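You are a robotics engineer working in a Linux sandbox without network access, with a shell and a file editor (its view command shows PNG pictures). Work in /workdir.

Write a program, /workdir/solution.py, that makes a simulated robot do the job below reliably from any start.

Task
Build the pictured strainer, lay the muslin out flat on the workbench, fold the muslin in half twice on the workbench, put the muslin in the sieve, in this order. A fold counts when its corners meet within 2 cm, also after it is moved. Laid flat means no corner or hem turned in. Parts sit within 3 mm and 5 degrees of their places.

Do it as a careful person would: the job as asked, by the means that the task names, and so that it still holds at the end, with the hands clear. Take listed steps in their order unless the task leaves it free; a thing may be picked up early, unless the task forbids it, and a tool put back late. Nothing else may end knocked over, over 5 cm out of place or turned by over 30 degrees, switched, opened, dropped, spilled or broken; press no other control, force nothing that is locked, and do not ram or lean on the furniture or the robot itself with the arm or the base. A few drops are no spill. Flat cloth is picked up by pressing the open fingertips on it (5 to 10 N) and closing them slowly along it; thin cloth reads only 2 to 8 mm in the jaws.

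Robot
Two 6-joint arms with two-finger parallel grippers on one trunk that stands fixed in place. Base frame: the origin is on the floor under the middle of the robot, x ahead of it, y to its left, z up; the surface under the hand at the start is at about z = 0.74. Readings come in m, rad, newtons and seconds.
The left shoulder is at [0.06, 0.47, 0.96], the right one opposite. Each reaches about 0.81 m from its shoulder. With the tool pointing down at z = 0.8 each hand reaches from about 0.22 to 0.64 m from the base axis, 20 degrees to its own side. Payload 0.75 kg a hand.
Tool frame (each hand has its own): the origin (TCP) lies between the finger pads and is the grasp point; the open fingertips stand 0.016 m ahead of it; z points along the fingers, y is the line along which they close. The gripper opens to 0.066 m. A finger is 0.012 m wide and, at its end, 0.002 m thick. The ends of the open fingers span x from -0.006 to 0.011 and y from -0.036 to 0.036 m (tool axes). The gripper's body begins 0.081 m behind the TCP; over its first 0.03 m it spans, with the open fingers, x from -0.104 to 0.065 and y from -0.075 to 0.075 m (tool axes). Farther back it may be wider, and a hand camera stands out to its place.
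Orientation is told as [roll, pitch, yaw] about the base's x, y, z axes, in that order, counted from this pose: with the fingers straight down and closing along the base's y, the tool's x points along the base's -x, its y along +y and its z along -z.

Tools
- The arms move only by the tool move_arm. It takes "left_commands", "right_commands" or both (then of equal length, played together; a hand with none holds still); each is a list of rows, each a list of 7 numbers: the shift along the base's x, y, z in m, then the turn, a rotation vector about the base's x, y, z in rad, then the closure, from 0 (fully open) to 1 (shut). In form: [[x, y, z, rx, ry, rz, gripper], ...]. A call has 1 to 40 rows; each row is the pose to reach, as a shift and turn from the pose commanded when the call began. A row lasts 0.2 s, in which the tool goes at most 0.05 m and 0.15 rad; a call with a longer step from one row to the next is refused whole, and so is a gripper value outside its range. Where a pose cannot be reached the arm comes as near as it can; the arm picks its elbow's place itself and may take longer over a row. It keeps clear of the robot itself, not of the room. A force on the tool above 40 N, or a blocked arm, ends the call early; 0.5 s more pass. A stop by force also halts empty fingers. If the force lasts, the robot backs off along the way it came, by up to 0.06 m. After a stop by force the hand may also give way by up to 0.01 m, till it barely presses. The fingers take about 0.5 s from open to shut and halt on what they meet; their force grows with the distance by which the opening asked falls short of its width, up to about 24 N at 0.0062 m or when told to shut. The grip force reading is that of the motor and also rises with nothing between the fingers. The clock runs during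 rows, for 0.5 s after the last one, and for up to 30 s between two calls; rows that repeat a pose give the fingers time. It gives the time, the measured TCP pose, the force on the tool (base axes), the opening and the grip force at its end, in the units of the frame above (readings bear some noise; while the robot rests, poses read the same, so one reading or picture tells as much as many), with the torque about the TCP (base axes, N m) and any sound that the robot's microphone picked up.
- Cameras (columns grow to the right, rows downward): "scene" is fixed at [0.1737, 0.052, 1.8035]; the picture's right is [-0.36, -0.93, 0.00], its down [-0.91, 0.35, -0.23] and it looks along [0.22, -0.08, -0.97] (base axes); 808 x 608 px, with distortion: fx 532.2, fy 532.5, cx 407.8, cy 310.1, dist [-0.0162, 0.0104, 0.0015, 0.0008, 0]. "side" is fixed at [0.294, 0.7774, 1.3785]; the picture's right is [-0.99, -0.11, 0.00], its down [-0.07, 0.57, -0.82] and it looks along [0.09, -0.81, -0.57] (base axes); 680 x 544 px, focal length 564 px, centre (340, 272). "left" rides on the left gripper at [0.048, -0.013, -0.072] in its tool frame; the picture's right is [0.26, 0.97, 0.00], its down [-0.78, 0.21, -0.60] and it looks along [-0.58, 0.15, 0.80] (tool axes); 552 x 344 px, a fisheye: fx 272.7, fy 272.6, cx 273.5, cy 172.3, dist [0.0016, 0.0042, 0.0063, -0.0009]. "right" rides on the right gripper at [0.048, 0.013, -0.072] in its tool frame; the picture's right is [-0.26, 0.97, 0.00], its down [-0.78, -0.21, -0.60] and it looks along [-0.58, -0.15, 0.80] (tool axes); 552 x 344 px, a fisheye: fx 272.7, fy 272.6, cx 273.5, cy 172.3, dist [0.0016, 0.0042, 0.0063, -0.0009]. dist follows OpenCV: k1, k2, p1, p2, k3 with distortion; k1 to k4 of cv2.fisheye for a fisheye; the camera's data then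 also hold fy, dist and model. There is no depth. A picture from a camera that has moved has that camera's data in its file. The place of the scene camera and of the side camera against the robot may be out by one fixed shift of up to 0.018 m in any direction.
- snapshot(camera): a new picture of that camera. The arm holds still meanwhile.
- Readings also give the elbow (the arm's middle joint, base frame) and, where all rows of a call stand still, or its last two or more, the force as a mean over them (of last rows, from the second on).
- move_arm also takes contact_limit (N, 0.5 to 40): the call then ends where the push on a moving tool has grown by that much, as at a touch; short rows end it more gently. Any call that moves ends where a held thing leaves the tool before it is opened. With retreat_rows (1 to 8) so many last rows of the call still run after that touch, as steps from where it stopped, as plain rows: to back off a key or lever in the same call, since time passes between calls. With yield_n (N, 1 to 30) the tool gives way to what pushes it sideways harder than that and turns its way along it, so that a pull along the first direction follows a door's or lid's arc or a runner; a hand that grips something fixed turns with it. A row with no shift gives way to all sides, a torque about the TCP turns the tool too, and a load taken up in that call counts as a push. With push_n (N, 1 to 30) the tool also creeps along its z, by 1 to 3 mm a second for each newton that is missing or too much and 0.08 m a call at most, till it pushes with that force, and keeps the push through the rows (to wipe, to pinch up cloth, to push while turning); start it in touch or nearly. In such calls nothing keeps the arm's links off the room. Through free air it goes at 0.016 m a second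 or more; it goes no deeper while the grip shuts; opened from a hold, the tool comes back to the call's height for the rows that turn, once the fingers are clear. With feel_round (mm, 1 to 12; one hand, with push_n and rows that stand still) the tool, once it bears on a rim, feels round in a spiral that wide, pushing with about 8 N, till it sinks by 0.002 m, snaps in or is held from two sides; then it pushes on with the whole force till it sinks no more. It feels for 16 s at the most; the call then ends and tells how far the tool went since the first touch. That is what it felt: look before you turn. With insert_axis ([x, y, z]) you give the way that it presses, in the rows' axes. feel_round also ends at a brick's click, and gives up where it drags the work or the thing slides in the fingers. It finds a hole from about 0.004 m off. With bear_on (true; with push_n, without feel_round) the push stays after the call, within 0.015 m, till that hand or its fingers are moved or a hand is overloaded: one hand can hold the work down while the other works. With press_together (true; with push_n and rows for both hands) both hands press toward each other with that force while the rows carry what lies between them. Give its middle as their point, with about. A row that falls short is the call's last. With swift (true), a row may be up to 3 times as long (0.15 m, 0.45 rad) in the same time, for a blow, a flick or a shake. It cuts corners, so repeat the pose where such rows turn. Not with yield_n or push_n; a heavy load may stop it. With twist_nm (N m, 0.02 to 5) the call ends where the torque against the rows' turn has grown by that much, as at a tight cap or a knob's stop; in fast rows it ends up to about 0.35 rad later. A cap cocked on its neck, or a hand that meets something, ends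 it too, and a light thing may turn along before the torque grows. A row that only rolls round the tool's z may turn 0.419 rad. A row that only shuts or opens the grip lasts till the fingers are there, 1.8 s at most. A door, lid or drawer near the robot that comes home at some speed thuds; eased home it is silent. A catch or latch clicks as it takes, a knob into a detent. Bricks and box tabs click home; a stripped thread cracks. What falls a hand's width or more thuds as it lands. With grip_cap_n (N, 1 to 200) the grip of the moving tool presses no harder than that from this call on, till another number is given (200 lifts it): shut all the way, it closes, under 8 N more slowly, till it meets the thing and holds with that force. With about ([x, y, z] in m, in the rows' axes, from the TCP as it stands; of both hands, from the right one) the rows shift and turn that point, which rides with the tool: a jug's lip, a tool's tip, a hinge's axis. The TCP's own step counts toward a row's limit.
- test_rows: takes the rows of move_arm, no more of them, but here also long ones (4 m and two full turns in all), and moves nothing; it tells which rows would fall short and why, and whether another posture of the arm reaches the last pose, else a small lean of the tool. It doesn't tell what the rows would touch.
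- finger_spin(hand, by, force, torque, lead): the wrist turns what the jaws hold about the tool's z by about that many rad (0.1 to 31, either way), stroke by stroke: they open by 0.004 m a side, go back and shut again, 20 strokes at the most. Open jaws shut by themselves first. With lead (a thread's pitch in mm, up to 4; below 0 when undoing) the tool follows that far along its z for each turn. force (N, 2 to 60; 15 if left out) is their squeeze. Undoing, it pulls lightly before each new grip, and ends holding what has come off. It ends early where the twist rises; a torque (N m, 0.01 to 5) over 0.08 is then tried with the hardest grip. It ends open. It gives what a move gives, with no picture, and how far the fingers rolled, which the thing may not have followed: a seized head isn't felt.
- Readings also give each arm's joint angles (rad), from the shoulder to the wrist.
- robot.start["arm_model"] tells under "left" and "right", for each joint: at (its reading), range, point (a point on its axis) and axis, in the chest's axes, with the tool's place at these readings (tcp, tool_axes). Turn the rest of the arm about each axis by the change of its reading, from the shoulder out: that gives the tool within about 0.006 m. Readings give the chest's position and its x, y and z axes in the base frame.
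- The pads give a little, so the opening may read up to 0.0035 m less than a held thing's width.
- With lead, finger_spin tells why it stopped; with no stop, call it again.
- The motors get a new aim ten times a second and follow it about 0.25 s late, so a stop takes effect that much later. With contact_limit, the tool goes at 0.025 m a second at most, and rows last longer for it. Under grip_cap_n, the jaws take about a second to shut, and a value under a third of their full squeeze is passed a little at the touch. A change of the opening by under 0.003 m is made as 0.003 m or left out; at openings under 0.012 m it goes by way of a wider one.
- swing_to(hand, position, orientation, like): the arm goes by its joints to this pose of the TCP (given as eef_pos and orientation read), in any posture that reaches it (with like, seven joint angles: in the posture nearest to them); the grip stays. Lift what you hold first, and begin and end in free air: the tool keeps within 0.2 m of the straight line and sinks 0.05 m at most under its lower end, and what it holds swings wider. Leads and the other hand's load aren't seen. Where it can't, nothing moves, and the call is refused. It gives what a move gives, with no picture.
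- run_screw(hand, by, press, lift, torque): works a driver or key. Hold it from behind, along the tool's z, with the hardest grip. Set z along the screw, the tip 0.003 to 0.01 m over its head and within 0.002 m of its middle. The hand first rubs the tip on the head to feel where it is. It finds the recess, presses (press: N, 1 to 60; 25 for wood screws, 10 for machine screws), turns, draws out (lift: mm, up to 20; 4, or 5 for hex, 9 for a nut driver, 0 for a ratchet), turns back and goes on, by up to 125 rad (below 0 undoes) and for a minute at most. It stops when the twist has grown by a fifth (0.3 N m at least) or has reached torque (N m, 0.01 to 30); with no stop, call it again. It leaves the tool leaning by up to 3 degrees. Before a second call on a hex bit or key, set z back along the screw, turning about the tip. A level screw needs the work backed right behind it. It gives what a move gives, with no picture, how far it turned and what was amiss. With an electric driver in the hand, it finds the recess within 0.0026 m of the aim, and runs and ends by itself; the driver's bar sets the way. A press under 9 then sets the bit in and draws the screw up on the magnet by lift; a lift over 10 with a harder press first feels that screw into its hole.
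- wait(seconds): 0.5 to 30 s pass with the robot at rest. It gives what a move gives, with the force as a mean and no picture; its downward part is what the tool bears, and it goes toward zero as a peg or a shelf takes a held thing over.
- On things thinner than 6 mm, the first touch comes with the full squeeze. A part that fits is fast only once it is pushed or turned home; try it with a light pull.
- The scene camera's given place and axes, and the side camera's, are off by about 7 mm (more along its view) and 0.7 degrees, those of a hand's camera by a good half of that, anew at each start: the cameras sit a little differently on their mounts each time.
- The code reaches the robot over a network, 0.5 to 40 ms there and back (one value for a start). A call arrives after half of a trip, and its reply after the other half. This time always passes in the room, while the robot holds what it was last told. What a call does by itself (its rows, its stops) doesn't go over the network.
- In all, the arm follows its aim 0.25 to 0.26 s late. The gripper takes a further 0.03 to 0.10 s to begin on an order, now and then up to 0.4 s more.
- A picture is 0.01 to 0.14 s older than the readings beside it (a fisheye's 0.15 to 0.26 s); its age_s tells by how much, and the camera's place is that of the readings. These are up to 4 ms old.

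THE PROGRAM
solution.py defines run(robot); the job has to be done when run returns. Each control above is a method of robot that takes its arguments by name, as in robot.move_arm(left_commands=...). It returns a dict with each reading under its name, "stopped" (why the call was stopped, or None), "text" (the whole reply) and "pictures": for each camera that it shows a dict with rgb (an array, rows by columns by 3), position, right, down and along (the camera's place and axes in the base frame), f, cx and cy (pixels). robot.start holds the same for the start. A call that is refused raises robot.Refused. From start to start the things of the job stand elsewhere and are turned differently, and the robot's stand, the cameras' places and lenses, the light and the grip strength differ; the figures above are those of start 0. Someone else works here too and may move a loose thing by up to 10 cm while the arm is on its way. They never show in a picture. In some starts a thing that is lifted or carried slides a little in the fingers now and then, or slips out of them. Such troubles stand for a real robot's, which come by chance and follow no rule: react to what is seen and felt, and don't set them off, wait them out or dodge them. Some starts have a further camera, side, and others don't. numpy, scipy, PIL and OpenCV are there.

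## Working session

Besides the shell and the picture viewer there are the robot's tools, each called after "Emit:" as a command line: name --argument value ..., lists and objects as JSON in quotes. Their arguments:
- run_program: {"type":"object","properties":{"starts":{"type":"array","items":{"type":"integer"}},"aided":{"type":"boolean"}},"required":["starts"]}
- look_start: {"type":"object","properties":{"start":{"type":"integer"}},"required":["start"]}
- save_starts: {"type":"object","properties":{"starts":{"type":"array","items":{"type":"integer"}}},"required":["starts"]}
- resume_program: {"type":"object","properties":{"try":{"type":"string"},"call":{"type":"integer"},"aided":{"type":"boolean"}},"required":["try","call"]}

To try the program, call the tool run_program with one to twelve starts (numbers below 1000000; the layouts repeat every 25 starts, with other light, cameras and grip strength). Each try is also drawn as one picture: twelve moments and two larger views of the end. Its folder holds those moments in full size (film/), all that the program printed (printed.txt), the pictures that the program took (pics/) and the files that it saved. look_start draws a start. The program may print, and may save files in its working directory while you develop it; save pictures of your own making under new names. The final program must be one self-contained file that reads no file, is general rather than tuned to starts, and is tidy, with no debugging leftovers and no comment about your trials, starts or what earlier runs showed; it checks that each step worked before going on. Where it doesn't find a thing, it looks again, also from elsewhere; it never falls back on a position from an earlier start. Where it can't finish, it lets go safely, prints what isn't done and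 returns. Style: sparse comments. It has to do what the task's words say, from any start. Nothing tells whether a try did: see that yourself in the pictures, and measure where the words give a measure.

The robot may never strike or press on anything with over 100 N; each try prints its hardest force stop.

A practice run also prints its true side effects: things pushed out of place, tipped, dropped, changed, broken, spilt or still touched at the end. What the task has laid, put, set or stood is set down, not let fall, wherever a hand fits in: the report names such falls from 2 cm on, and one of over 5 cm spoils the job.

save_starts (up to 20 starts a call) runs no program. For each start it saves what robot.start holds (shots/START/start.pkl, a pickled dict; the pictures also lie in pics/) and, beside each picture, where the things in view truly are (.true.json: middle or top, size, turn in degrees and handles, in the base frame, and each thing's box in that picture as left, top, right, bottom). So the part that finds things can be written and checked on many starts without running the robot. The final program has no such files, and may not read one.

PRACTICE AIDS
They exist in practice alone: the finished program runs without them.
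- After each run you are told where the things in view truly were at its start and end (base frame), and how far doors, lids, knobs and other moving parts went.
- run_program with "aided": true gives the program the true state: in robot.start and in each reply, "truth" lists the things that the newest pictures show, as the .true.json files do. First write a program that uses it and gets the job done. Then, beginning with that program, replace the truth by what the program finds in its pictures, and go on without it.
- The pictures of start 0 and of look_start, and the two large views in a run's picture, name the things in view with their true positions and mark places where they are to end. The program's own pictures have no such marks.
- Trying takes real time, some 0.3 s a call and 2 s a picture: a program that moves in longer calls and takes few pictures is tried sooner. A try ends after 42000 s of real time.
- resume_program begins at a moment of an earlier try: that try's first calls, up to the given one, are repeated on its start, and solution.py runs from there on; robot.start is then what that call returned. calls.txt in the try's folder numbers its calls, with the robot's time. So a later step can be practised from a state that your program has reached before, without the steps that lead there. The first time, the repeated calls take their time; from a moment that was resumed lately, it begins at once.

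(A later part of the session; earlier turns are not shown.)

```bash
cd /workdir && ls && wc -l src/*.py | tail -50 && cat mk.sh
```

```text
__pycache__
big.pkl
bl.sh
cl.sh
corners.npy
crops.py
devlib.py
e1.py
e2.py
e3.py
ed.py
fake.py
flib.py
hands.py
heaps.pkl
last.sh
lg.sh
m3.sh
mk.sh
mock.py
mock2.py
mock3.py
mock3_all.py
mock3_one.py
mock3_stages.py
mock3_stages_old.py
pics
raw.py
rl.sh
runs
sheet.py
shots
show.py
smoke.py
solution.py
src
src_v1
src_v2
src_v3
src_v4
src_v5
src_v6
src_v7
src_v8
src_v9
start0
states
t1.py
t10.py
t11.py
t12.py
t13.py
t14.py
t15.py
t16.py
t17.py
t18.py
t2.py
t20.py
t21.py
t22.py
t23.py
t24.py
t25.py
t26.py
t27.py
t28.py
t29.py
t3.py
t30.py
t31.py
t32.py
t33.py
t34.py
t35.py
t36.py
t37.py
t38.py
t39.py
t4.py
t40.py
t41.py
t42.py
t43.py
t44.py
t45.py
t46.py
t47.py
t48.py
t49.py
t5.py
t50.py
t51.py
t6.py
t7.py
t8.py
t9.py
tags.py
tr.py
v
w.pkl
   306 src/arm.py
    62 src/arm0.py
   161 src/base.py
   406 src/build.py
   124 src/calib.py
   154 src/cloth.py
   146 src/dev.py
   177 src/edges.py
    34 src/exp1.py
    33 src/exp10.py
    16 src/exp11.py
    67 src/exp12.py
    31 src/exp13.py
    25 src/exp14.py
    68 src/exp15.py
    85 src/exp16.py
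     5 src/exp17.py
    26 src/exp18.py
    27 src/exp19.py
    24 src/exp2.py
    16 src/exp20.py
    14 src/exp21.py
    30 src/exp22.py
    13 src/exp23.py
    27 src/exp24.py
    34 src/exp25.py
    10 src/exp26.py
    31 src/exp27.py
    26 src/exp28.py
    18 src/exp3.py
    16 src/exp4.py
    13 src/exp5.py
    20 src/exp6.py
     9 src/exp7.py
    67 src/exp8.py
    37 src/exp9.py
   546 src/fold.py
   464 src/fold_gather.py
   192 src/fold_old.py
   521 src/fold_roll.py
    54 src/job.py
   192 src/parts.py
   172 src/reach.py
  4499 total
#!/bin/bash
cd /workdir; cat src/base.py src/edges.py src/arm.py src/reach.py src/parts.py src/calib.py $(ls src/cloth.py 2>/dev/null) src/job.py $(ls src/build.py src/fold.py 2>/dev/null) "$@" > solution.py; python3 -m py_compile solution.py
```

```bash
cd /workdir && cat src/build.py
```

```text
RACK = [(-0.126, w) for w in (-0.15, -0.09, -0.03, 0.03)]
SEAT = BOARD + 0.111
DEPTH = SOCKET_TOP - SOCKET_FLOOR
CORNERS = ((1, -1), (1, 1), (-1, -1), (-1, 1))
GRIP = 0.049
LEVEL = [0.01, 0.01, 0.0015, 0.006, 0.006, 0.05]
RING = Outline.join([circle(DEPTH * UP, 0.0111, RISE, 48), circle(DEPTH * UP, 0.0168, STEP, 48)])


def leaning(p, yaw, lean):
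    return frame(spin(2, yaw) @ spin(1, -lean) @ DOWN, p)


def strain_at(arm, T, rise):
    """How awkward it is for an arm to work at a pose and above it: stretched out, or with its wrist nearly straight."""
    cost = 0.0
    for P in (T, shifted(T, rise * UP)):
        q = arm.ik(P)
        if not arm.reaches(P, 0.03) or q[4] < 0.33:
            return np.inf
        cost = max(cost, 0.7 * (0.95 - q[2]), 0.5 * (0.6 - q[4]))
    return cost


def plumb(T, p):
    """T stood upright at p by the least turn."""
    axis = np.cross(T[:3, 2], UP)
    return frame(rot(unit(axis) * np.arcsin(min(norm(axis), 1))) @ T[:3, :3], p)


def sieve_hull(T):
    return apply(T, np.vstack([square(SIEVE, z, STEP).points for z in (0, SIEVE_TALL)]))


class Builder:
    def __init__(self, job):
        self.job, self.rig = job, job.rig
        self.planted, self.racked = [], list(RACK)

    def slot(self, place):
        return apply(self.job.board, [*place, 0])

    def socket(self, corner):
        return apply(self.job.stand, [corner[0] * SOCKET, corner[1] * SOCKET, SOCKET_FLOOR])

    def behind_legs(self, view, hidden):
        for corner in self.planted:
            cover(view, leg_hull(frame(np.eye(3), self.socket(corner))), hidden)
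        return hidden

    def see_held_leg(self, view, arm, held):
        """The leg's pose in the hand, where it may have slid or pivoted about the closing line."""
        across = unit(np.cross([0, 1, 0], held[:3, 2]))
        leg = arm.pose @ frame(np.column_stack([across, np.cross(held[:3, 2], across), held[:3, 2]]), held[:3, 3])
        fits = []
        for shift, slide, pivot in ((0.002, 0.007, 0.04), (0.007, 0.025, 0.3)):
            fits.append(fit_leg(view, leg, inv(held)[2, 3], (shift, 0.002), slide, (0.04, pivot)))
            if fits[0][1] > 0.8:
                break
        leg, seen = fits[0] if fits[-1][1] < fits[0][1] + 0.1 else fits[-1]
        return inv(arm.pose) @ leg, seen

    def see_ring(self, view, floor, hidden, span):
        ring, seen = settle_on(view, RING, frame(np.eye(3), floor), [0.003] * 2 + [1e-5] * 4, [(span, 0.0005)] * 2 + [FIXED] * 4, hidden, (3, 2))
        return ring[:3, 3], seen

    def see_socket(self, view, corner, hidden, span):
        """Where the hand's camera has a socket's floor, or None."""
        middle = [corner[0] * SOCKET, corner[1] * SOCKET, SOCKET_FLOOR]
        pivot = frame(np.eye(3), middle)
        grid = [(span, 0.0015), (span, 0.0015), FIXED, FIXED, FIXED, (4 * span, 0.012)]
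        both = Outline.join([STAND_EDGES.moved(inv(pivot)), RING])
        rough, share = settle_on(view, both, self.job.stand @ pivot, [0.01, 0.01, 0.0005, 0.003, 0.003, 0.05], grid, self.behind_legs(view, hidden))
        floor, seen = self.see_ring(view, rough[:3, 3], hidden, 0.0015)
        trace_build('  socket', view.number, round(share, 2), round(seen, 2), (rough[:3, 3] - self.socket(corner)) * 1000)
        if share + seen < 0.8:
            return None
        self.job.stand = level(flat(rough @ inv(pivot)), BOARD)
        return floor if seen > 0.4 else rough[:3, 3]

    def things(self, but=None):
        """Points on the legs that stand about."""
        feet = [self.socket(c) for c in self.planted] + [self.slot(p) for p in self.racked if p != but]
        return np.reshape([p + z * UP for p in feet for z in (0.04, 0.06, 0.08, 0.1, 0.115)], (-1, 3))

    def best_yaw(self, arm, foot, lean, things):
        """Cost and yaw of the best way to have a leaning hand round a leg that stands at a place."""
        ways = [(np.inf, 0.0)]
        for aside in np.arange(-1.0, 1.01, 0.2):
            T = leaning(foot + GRIP * UP, arm.bearing(foot) + aside, lean)
            cost = strain_at(arm, T, 0.09)
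            if np.isfinite(cost):
                room = min(clearance(shifted(T, z * UP), things) for z in (0, 0.02))
                ways.append((cost + 0.2 * abs(aside) + 30 * max(0.02 - room, 0), arm.bearing(foot) + aside))
        return min(ways)

    def plan_leg(self, corner):
        """Arm, place in the rack, lean and yaw for taking a leg to a socket."""
        ways = []
        for arm in self.rig.arms:
            for lean in np.arange(0.1, 0.8, 0.06):
                cost = self.best_yaw(arm, self.socket(corner), lean, self.things())[0] + 0.5 * lean + 2 * max(lean - 0.45, 0)
                for place in self.racked * bool(np.isfinite(cost)):
                    more, yaw = self.best_yaw(arm, self.slot(place), lean, self.things(place))
                    ways.append((cost + 0.5 * more, arm, place, lean, yaw))
        best = min(ways, key=lambda way: way[0], default=[np.inf])
        if not np.isfinite(best[0]):
            raise Failure('no leg is in reach for one of the sockets')
        trace_build('corner', corner, best[1].name, round(best[3], 2), self.rig.clock, best[0])
        return best[1:]

    def clear_off(self, arm, width=0.046):
        self.rig.jaws({arm: width})
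        self.rig.go(arm, shifted(arm.pose, max(BOARD + LEG + 0.03 - arm.p[2], 0.01) * UP))

    def take_leg(self, arm, foot, yaw, lean):
        """Grips a standing leg and lifts it; gives its pose in the hand."""
        rig, leg = self.rig, frame(rotz(yaw), foot)
        above = leaning(foot + (LEG + 0.03) * UP, yaw, lean)
        rig.go(arm, shifted(arm.pose, max(above[2, 3] - arm.p[2], 0) * UP), above, step=0.048, grip=0.35)
        for span in (0.012, 0.004):
            view = rig.look(arm)
            leg, seen = fit_leg(view, leg, 0.0, (span, span), 0.004, (0.0, 0.0), 0.012)
            if seen < 0.6:
                askew = fit_leg(view, frame(rotz(yaw), foot), 0.006, (0.004, 0.004), 0.004, (0.24, 0.24), 0.012)
                leg, seen = askew if askew[1] > seen + 0.08 else (leg, seen)
            trace_build('  leg seen', round(seen, 2), (leg[:3, 3] - foot) * 1000)
            if seen < 0.45:
                return None
            grasp = leaning(at(apply(leg, GRIP * UP), foot[2] + GRIP), yaw, lean)
            if apart(arm.pose, grasp)[0] > 0.002:
                rig.go(arm, shifted(grasp, max(arm.p[2] - grasp[2, 3], 0) * UP), grasp, step=0.025)
        rig.jaws({arm: 0}, 3)
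        if not 0.014 < arm.width < 0.022:
            return None
        held = inv(arm.pose) @ leg
        held = nudge([0, 0, 0, np.arctan(held[1, 2] / held[2, 2]), 0, 0]) @ held
        held[1, 3] = 0
        rig.go(arm, shifted(arm.pose, 0.025 * UP), step=0.012)
        return held

    def survey_socket(self, arm, held, corner, lean):
        """Holds the leg over or beside its socket, where the hand's camera sees the ring; gives the socket's floor."""
        rig, floor = self.rig, self.socket(corner)
        cost, yaw = self.best_yaw(arm, floor, lean, self.things())
        if not np.isfinite(cost):
            return None
        view = rig.look(arm)
        hidden = cover(view, leg_hull(arm.pose @ held), fingers(view))
        over = plumb(level([0, 0, yaw - yaw_and_tilt(arm.pose)[0]]) @ arm.pose @ held, floor + 0.052 * UP) @ inv(held)

        def merit(T):
            pixels = view.project(apply(arm.pose @ inv(T), RING.points + floor))
            return np.mean(view.inside(pixels, 8) & (sample(hidden, pixels[None])[0] == 0)) - 4 * apart(T, over)[0]

        spots = [shifted(over, rotz(yaw) @ [a, b, 0]) for a in np.arange(-0.03, 0.021, 0.01) for b in np.arange(-0.03, 0.031, 0.01)]
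        spot = max((T for T in spots if arm.reaches(T, 0.02) and gap_to(T, self.things()) > 0.014), key=merit, default=over)
        path = np.linspace((arm.pose @ held)[:3, 3], (spot @ held)[:3, 3], 30)
        crowded = norm((path[:, None] - self.things())[..., :2]).min(initial=1.0) < 0.045
        lifted = shifted(arm.pose, max(BOARD + (LEG + 0.025 if crowded else 0.065) - path[0, 2], 0) * UP)
        rig.go(arm, lifted, shifted(spot, ((lifted - spot)[2, 3] if crowded else 0.008) * UP), spot)
        view = rig.look(arm)
        return self.see_socket(view, corner, cover(view, leg_hull(arm.pose @ held), fingers(view)), 0.012)

    def align_leg(self, arm, held, floor, aside, corner):
        """Brings the held leg plumb over a socket, with an offset; gives its pose in the hand and the pose it is to have."""
        leg = plumb(arm.pose @ held, floor)
        self.rig.go(arm, *(shifted(leg, z * UP) @ inv(held) for z in (0.052, DEPTH + 0.016)), step=0.02)
        for k in range(7):
            view = self.rig.look(arm)
            held, seen = self.see_held_leg(view, arm, held)
            if arm.width < 0.014 or seen < 0.4:
                return None
            now = arm.pose @ held
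            ring, sure = self.see_ring(view, floor, cover(view, leg_hull(now), fingers(view)), 0.005)
            floor = ring if sure > 0.45 else floor
            leg, off = plumb(now, floor + aside), now[:3, 3] - floor - aside
            trace_build('  hover', view.number, round(seen, 2), round(sure, 2), 'off', off * 1000, 'held', held[:3, 3] * 1000, 'tilt', np.degrees(now[:2, 2]), dev_leg(self, view, corner))
            if k == 6 or (norm(off[:2]) < 0.0006 + 0.0001 * k and DEPTH + 0.002 < off[2] < DEPTH + 0.013 and norm(now[:2, 2]) < 0.02):
                return held, leg
            self.rig.ease_down(arm, shifted(leg, (DEPTH + 0.007) * UP) @ inv(held))

    def sink_leg(self, arm, held, leg):
        """Works the held leg down with a light, circling push, since a hard one wedges it; gives how high its foot stays."""
        def height():
            return (arm.pose @ held - leg)[2, 3]

        for _ in range(4):
            top = height()
            radius = np.array([-0.004, 0.002] if top > DEPTH - 0.006 else [-0.002, 0.001])
            helix = [[*toward(0.9 * k) * radius * min(0.5 + k / 10, 1, 14 - k), max(top - 0.002 - 0.0005 * k, 0)] for k in range(15)]
            self.rig.play({arm: [shifted(leg, rotz(arm.bearing(arm.p)) @ d) @ inv(held) for d in helix]}, forces={arm: [-1.5 * UP] * 15})
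            held = self.see_held_leg(self.rig.look(arm), arm, held)[0]
            trace_build('  felt', (arm.pose @ held - leg)[:3, 3] * 1000)
            if height() < 0.006 or top - height() < 0.002:
                break
        return height()

    def insert_leg(self, arm, held, corner, lean):
        """Gets the held leg's foot into a socket; gives the pose that it is to have and its height above that, or None if it is lost."""
        for aside in (DEV_ASIDE[len(self.planted)], 0.0, 0.0015, -0.0015, 0.0, 0.003, -0.003, 0.0):
            floor = self.survey_socket(arm, held, corner, lean)
            if floor is None and arm.width > 0.014:
                self.job.relocate()
            aside *= at(toward(arm.bearing(arm.p)), 0.0)
            aligned = floor is not None and self.align_leg(arm, held, floor, aside, corner)
            if arm.width < 0.014:
                return None
            if aligned:
                held, leg = aligned
                self.rig.go(arm, shifted(leg, (DEPTH - 0.01) * UP) @ inv(held), step=0.004, gain=0)
                trace_build('  probe', (arm.pose @ held - leg)[:3, 3] * 1000)
                height = self.sink_leg(arm, held, shifted(leg, -aside))
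                if height < DEPTH - 0.005:
                    return shifted(leg, -aside), height
                self.rig.go(arm, shifted(leg, (DEPTH + 0.016) * UP) @ inv(held), step=0.008)
        raise Failure('a leg does not go into its socket')

    def plant_leg(self, arm, held, corner, lean):
        rig, inserted = self.rig, self.insert_leg(arm, held, corner, lean)
        if inserted is None:
            return False
        leg, height = inserted
        for k in range(3):
            rig.jaws({arm: 0.026}, 2)
            if height < 0.009 or k == 2:
                break
            T, seen = fit_leg(rig.look(arm), shifted(leg, height / 2 * UP), DEPTH, (0.005, 0.005), height / 2 + 0.004, (0.1, 0.1), DEPTH)
            trace_build('  caged', round(seen, 2), (T - leg)[2, 3] * 1000)
            if seen < 0.5 or T[2, 3] - leg[2, 3] < 0.007:
                break
            rig.jaws({arm: 0}, 2)
            height = self.sink_leg(arm, inv(arm.pose) @ T, leg)
        self.clear_off(arm)
        return self.stands(arm, leg)

    def stands(self, arm, leg):
        """Whether a leg stands at its place, as the hand's camera has it from above or from further back."""
        middle, back = apply(leg, LEG / 2 * UP), -toward(arm.bearing(arm.p))
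        for away in (0.0, 0.13, 0.18):
            if away:
                self.rig.go(arm, shifted(arm.pose, 0.02 * UP), peer(arm, middle + at(away * back, 0.2), middle))
            T, seen = fit_leg(self.rig.look(arm), leg, 0.0, (0.004 + 0.02 * away,) * 2, 0.025, (0.06, 0.06), DEPTH)
            trace_build('  planted', round(seen, 2), (T[:3, 3] - leg[:3, 3]) * 1000, np.degrees(T[:2, 2]), away)
            if seen > 0.6 and abs(T[2, 3] - leg[2, 3]) < 0.015 and away >= DEV['away']:
                return True
        return False

    def legs(self):
        missed = []
        while len(self.planted) < 4:
            corner = CORNERS[len(self.planted)]
            arm, place, lean, yaw = self.plan_leg(corner)
            self.job.park(self.rig.other(arm))
            held = self.take_leg(arm, self.slot(place), yaw, lean)
            if held is not None or missed.count(place) > 1:
                self.racked.remove(place)
            if held is not None and self.plant_leg(arm, held, corner, lean):
                self.planted.append(corner)
            else:
                missed.append(place)
                self.clear_off(arm)
                self.job.relocate()

    def see_sieve(self, view, T, grid, sigma, hidden):
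        return settle_on(view, sieve_outline(apply(inv(T), view.eye)), T, sigma, grid, hidden, (6, 4, 3, 2))

    def sieve_grips(self, sieve):
        """Ways to carry the sieve by a wall: cost, arm, its pose in the sieve, and the sieve's quarter turns on the legs."""
        seat = shifted(self.job.stand, (SEAT - BOARD) * UP)
        legs = np.array([self.socket(c)[:2] for c in self.planted])
        for arm in self.rig.arms:
            for wall in range(4):
                for yaw in (0, np.pi):
                    local = quarter(wall) @ frame(rotz(yaw), [0, SIEVE - SIEVE_WALL / 2, SIEVE_TALL - 0.003])
                    for k in range(4):
                        ends = [sieve @ local, seat @ quarter(k) @ local]
                        twist = [abs(wrap(heading(T[:, 0]) - arm.bearing(T[:3, 3]))) for T in ends]
                        if max(twist) < 1.4 and norm(legs - ends[0][:2, 3]).min() > 0.11:
                            for lean in np.arange(0, 0.8, 0.06):
                                hand = leaning(np.zeros(3), 0, lean)
                                cost = 0.5 * strain_at(arm, ends[0] @ hand, 0.15) + strain_at(arm, ends[1] @ hand, 0.05)
                                yield cost + 0.6 * lean + 0.1 * sum(twist) + 0.3 * apart(*ends)[1], arm, local @ hand, k

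    def watch(self, arms, sieve, span):
        """Poses of the sieve and the stand from the scene camera and some hands' cameras together."""
        views = [self.rig.look(arm) for arm in arms] + [self.rig.look()]
        masks = [fingers(view) for view in views]
        grid = [(span, 0.002)] * 3 + [(4 * span, 0.015)] * 2 + [FIXED]
        sieve, _ = self.see_sieve(views[0], sieve, grid, [0.005] * 3 + [0.03] * 3, masks[0])
        stand, sights = self.job.stand, []
        for k, (view, mask) in enumerate(zip(views, masks)):
            def eye(x, k=k, view=view):
                return inv(view.pose @ nudge(x[9 + 6 * k:15 + 6 * k]))

            def base(x, eye=eye):
                return eye(x) @ stand @ level(x[6:9])

            under = cover(view, sieve_hull(sieve), mask.copy())
            sights += [(view, sieve_outline(apply(inv(sieve), view.eye)), mask, lambda x, eye=eye: eye(x) @ sieve @ nudge(x)),
                       (view, STAND_EDGES, self.behind_legs(view, under.copy()), base)]
            if view.fisheye:
                sights.append((view, legs_outline(apply(inv(stand), view.eye)), under, base))
        sigma = [0.005] * 3 + [0.03] * 3 + [0.003, 0.003, 0.02] + ([0.002] * 3 + [0.008] * 3) * len(arms) + [0.0005] * 6
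        x, _, found = refine(sights, np.zeros(len(sigma)), sigma, (6, 4, 3, 2))
        self.job.stand = stand @ level(x[6:9])
        self.counts = [len(f[0]) for f in found]
        self.view = views[-1]
        return sieve @ nudge(x)

    def misplaced(self, sieve):
        """How far each of the sieve's holes is from its place on the legs."""
        seat = shifted(self.job.stand, (SEAT - BOARD) * UP)
        seat = seat @ quarter(round(heading((inv(seat) @ sieve)[:, 0]) / (np.pi / 2)))
        holes = at(np.array(CORNERS) * SOCKET, 0.0)
        E = inv(seat) @ sieve
        trace_build('  watch', self.view.number, self.counts, 'off', (sieve - seat)[:3, 3] * 1000, np.degrees(rotvec(E[:3, :3])), dev_sieve(self, self.view))
        return seat, apply(sieve, holes) - apply(seat, holes)

    def take_sieve(self):
        """Grips the sieve by a wall; gives the arm, its pose in the sieve, and the sieve's quarter turns on the legs."""
        rig = self.rig
        sieve, seen = find_sieve(rig.look())
        cost, arm, local, turns = min(self.sieve_grips(sieve), key=lambda way: way[0], default=[np.inf] * 4)
        if not np.isfinite(cost):
            return None
        trace_build('sieve', seen, arm.name, cost, local[:3, 3], turns, rig.clock)
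        rig.go(arm, shifted(sieve @ local, 0.17 * UP), shifted(sieve @ local, 0.1 * UP), step=0.048, grip=0.45)
        for height in (0.032, 0.0):
            view = rig.look(arm)
            new, seen = self.see_sieve(view, sieve, [(0.012, 0.001), (0.012, 0.001), FIXED, FIXED, FIXED, (0.036, 0.006)], LEVEL, fingers(view))
            trace_build('  seen', seen, (new - sieve)[:3, 3] * 1000, np.degrees(rotvec(new[:3, :3] @ sieve[:3, :3].T)))
            if seen < (0.28 if apart(new, sieve)[0] < 0.004 + 0.1 * height else 0.48):
                break
            sieve = new
            rig.go(arm, shifted(sieve @ local, (arm.pose - sieve @ local)[2, 3] * UP), shifted(sieve @ local, height * UP), step=0.01 + height / 2)
            if rig.halted:
                break
        else:
            rig.jaws({arm: 0}, 3)
            trace_build('  width', arm.width)
            if 0.004 < arm.width < 0.013:
                return arm, inv(sieve) @ arm.pose, turns
        self.clear_off(arm, 0.036)
        return None

    def lower_sieve(self, arms, local, aside):
        """Lines the held sieve up over the legs and works it down part of the way; gives its seat, its offsets and the hand's pose in it."""
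        arm = arms[1]
        for i in range(6):
            sieve = self.watch(arms, arm.pose @ inv(local), 0.004 if i else 0.008)
            seat, off = self.misplaced(sieve)
            local = inv(sieve) @ arm.pose
            if norm((off - aside)[:, :2]).max() < 0.0015 + 0.0002 * i and np.ptp(off[:, 2]) < 0.004 and off[:, 2].max() < 0.04:
                break
            self.rig.ease_down(arm, shifted(seat, aside + 0.033 * UP) @ local)
        goal = shifted(seat, aside + 0.005 * UP)
        self.rig.go(arm, goal @ local, step=0.005, gain=0)
        for radius in (0.0035, 0.006, 0.0):
            sieve = self.watch(arms, arm.pose @ inv(local), 0.008)
            seat, off = self.misplaced(sieve)
            if off[:, 2].max() < 0.013 or not radius:
                return seat, off, inv(sieve) @ arm.pose
            circling = [level(radius * min(k / 4, 1, 5 - k / 4) * np.r_[toward(0.9 * k), 4 * np.sin(0.55 * k)]) for k in range(1, 21)]
            self.rig.play({arm: [goal @ T @ local for T in circling]}, gain=0)

    def mount_sieve(self, arm, local, turns):
        """Sets the held sieve on the legs while the other hand's camera watches; tells whether it sits."""
        rig, stand, watcher = self.rig, self.job.stand, self.rig.other(arm)
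        rig.go(arm, shifted(arm.pose, 0.03 * UP), shifted(arm.pose, 0.16 * UP), step=0.02)
        if arm.width < 0.004:
            self.clear_off(arm)
            return False
        post = peer(watcher, apply(stand, [-0.26, 0.2 * watcher.side, 0.26]), apply(stand, [0, 0, 0.07]))
        rig.move({arm: [shifted(stand, (SEAT - BOARD + 0.048) * UP) @ quarter(turns) @ local], watcher: [post]})
        for k in range(9):
            if arm.width < 0.004:
                break
            seat, off, local = self.lower_sieve((watcher, arm), local, 0.003 * (k > 0) * at(toward(1.4 + 2.4 * k), 0.0) + DEV['sieve'])
            if off[:, 2].max() < 0.013:
                rig.go(arm, shifted(seat, -0.001 * UP) @ local, step=0.005, gain=0)
                rig.jaws({arm: 0.036}, 2)
                rig.go(arm, shifted(arm.pose, 0.08 * UP))
                sieve = self.watch((watcher, arm), seat, 0.006)
                seat, off = self.misplaced(sieve)
                if np.abs(off[:, 2]).max() < 0.009 and norm(off[:, :2]).max() < 0.008:
                    return True
                rig.go(arm, sieve @ local, step=0.025)
                rig.jaws({arm: 0}, 3)
            rig.go(arm, shifted(arm.pose, 0.025 * UP), shifted(seat, 0.04 * UP) @ local, step=0.01)
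        else:
            raise Failure('the sieve does not go on the legs')
        self.clear_off(arm)
        return False

    def sieve(self):
        for _ in range(8):
            self.job.relocate()
            hold = self.take_sieve()
            if hold and self.mount_sieve(*hold):
                self.job.park()
                trace_build('  end', dev_sieve(self, self.rig.look()), [dev_leg(self, None, c)[1:] for c in CORNERS])
                return
        raise Failure('the sieve is not on the legs')
```

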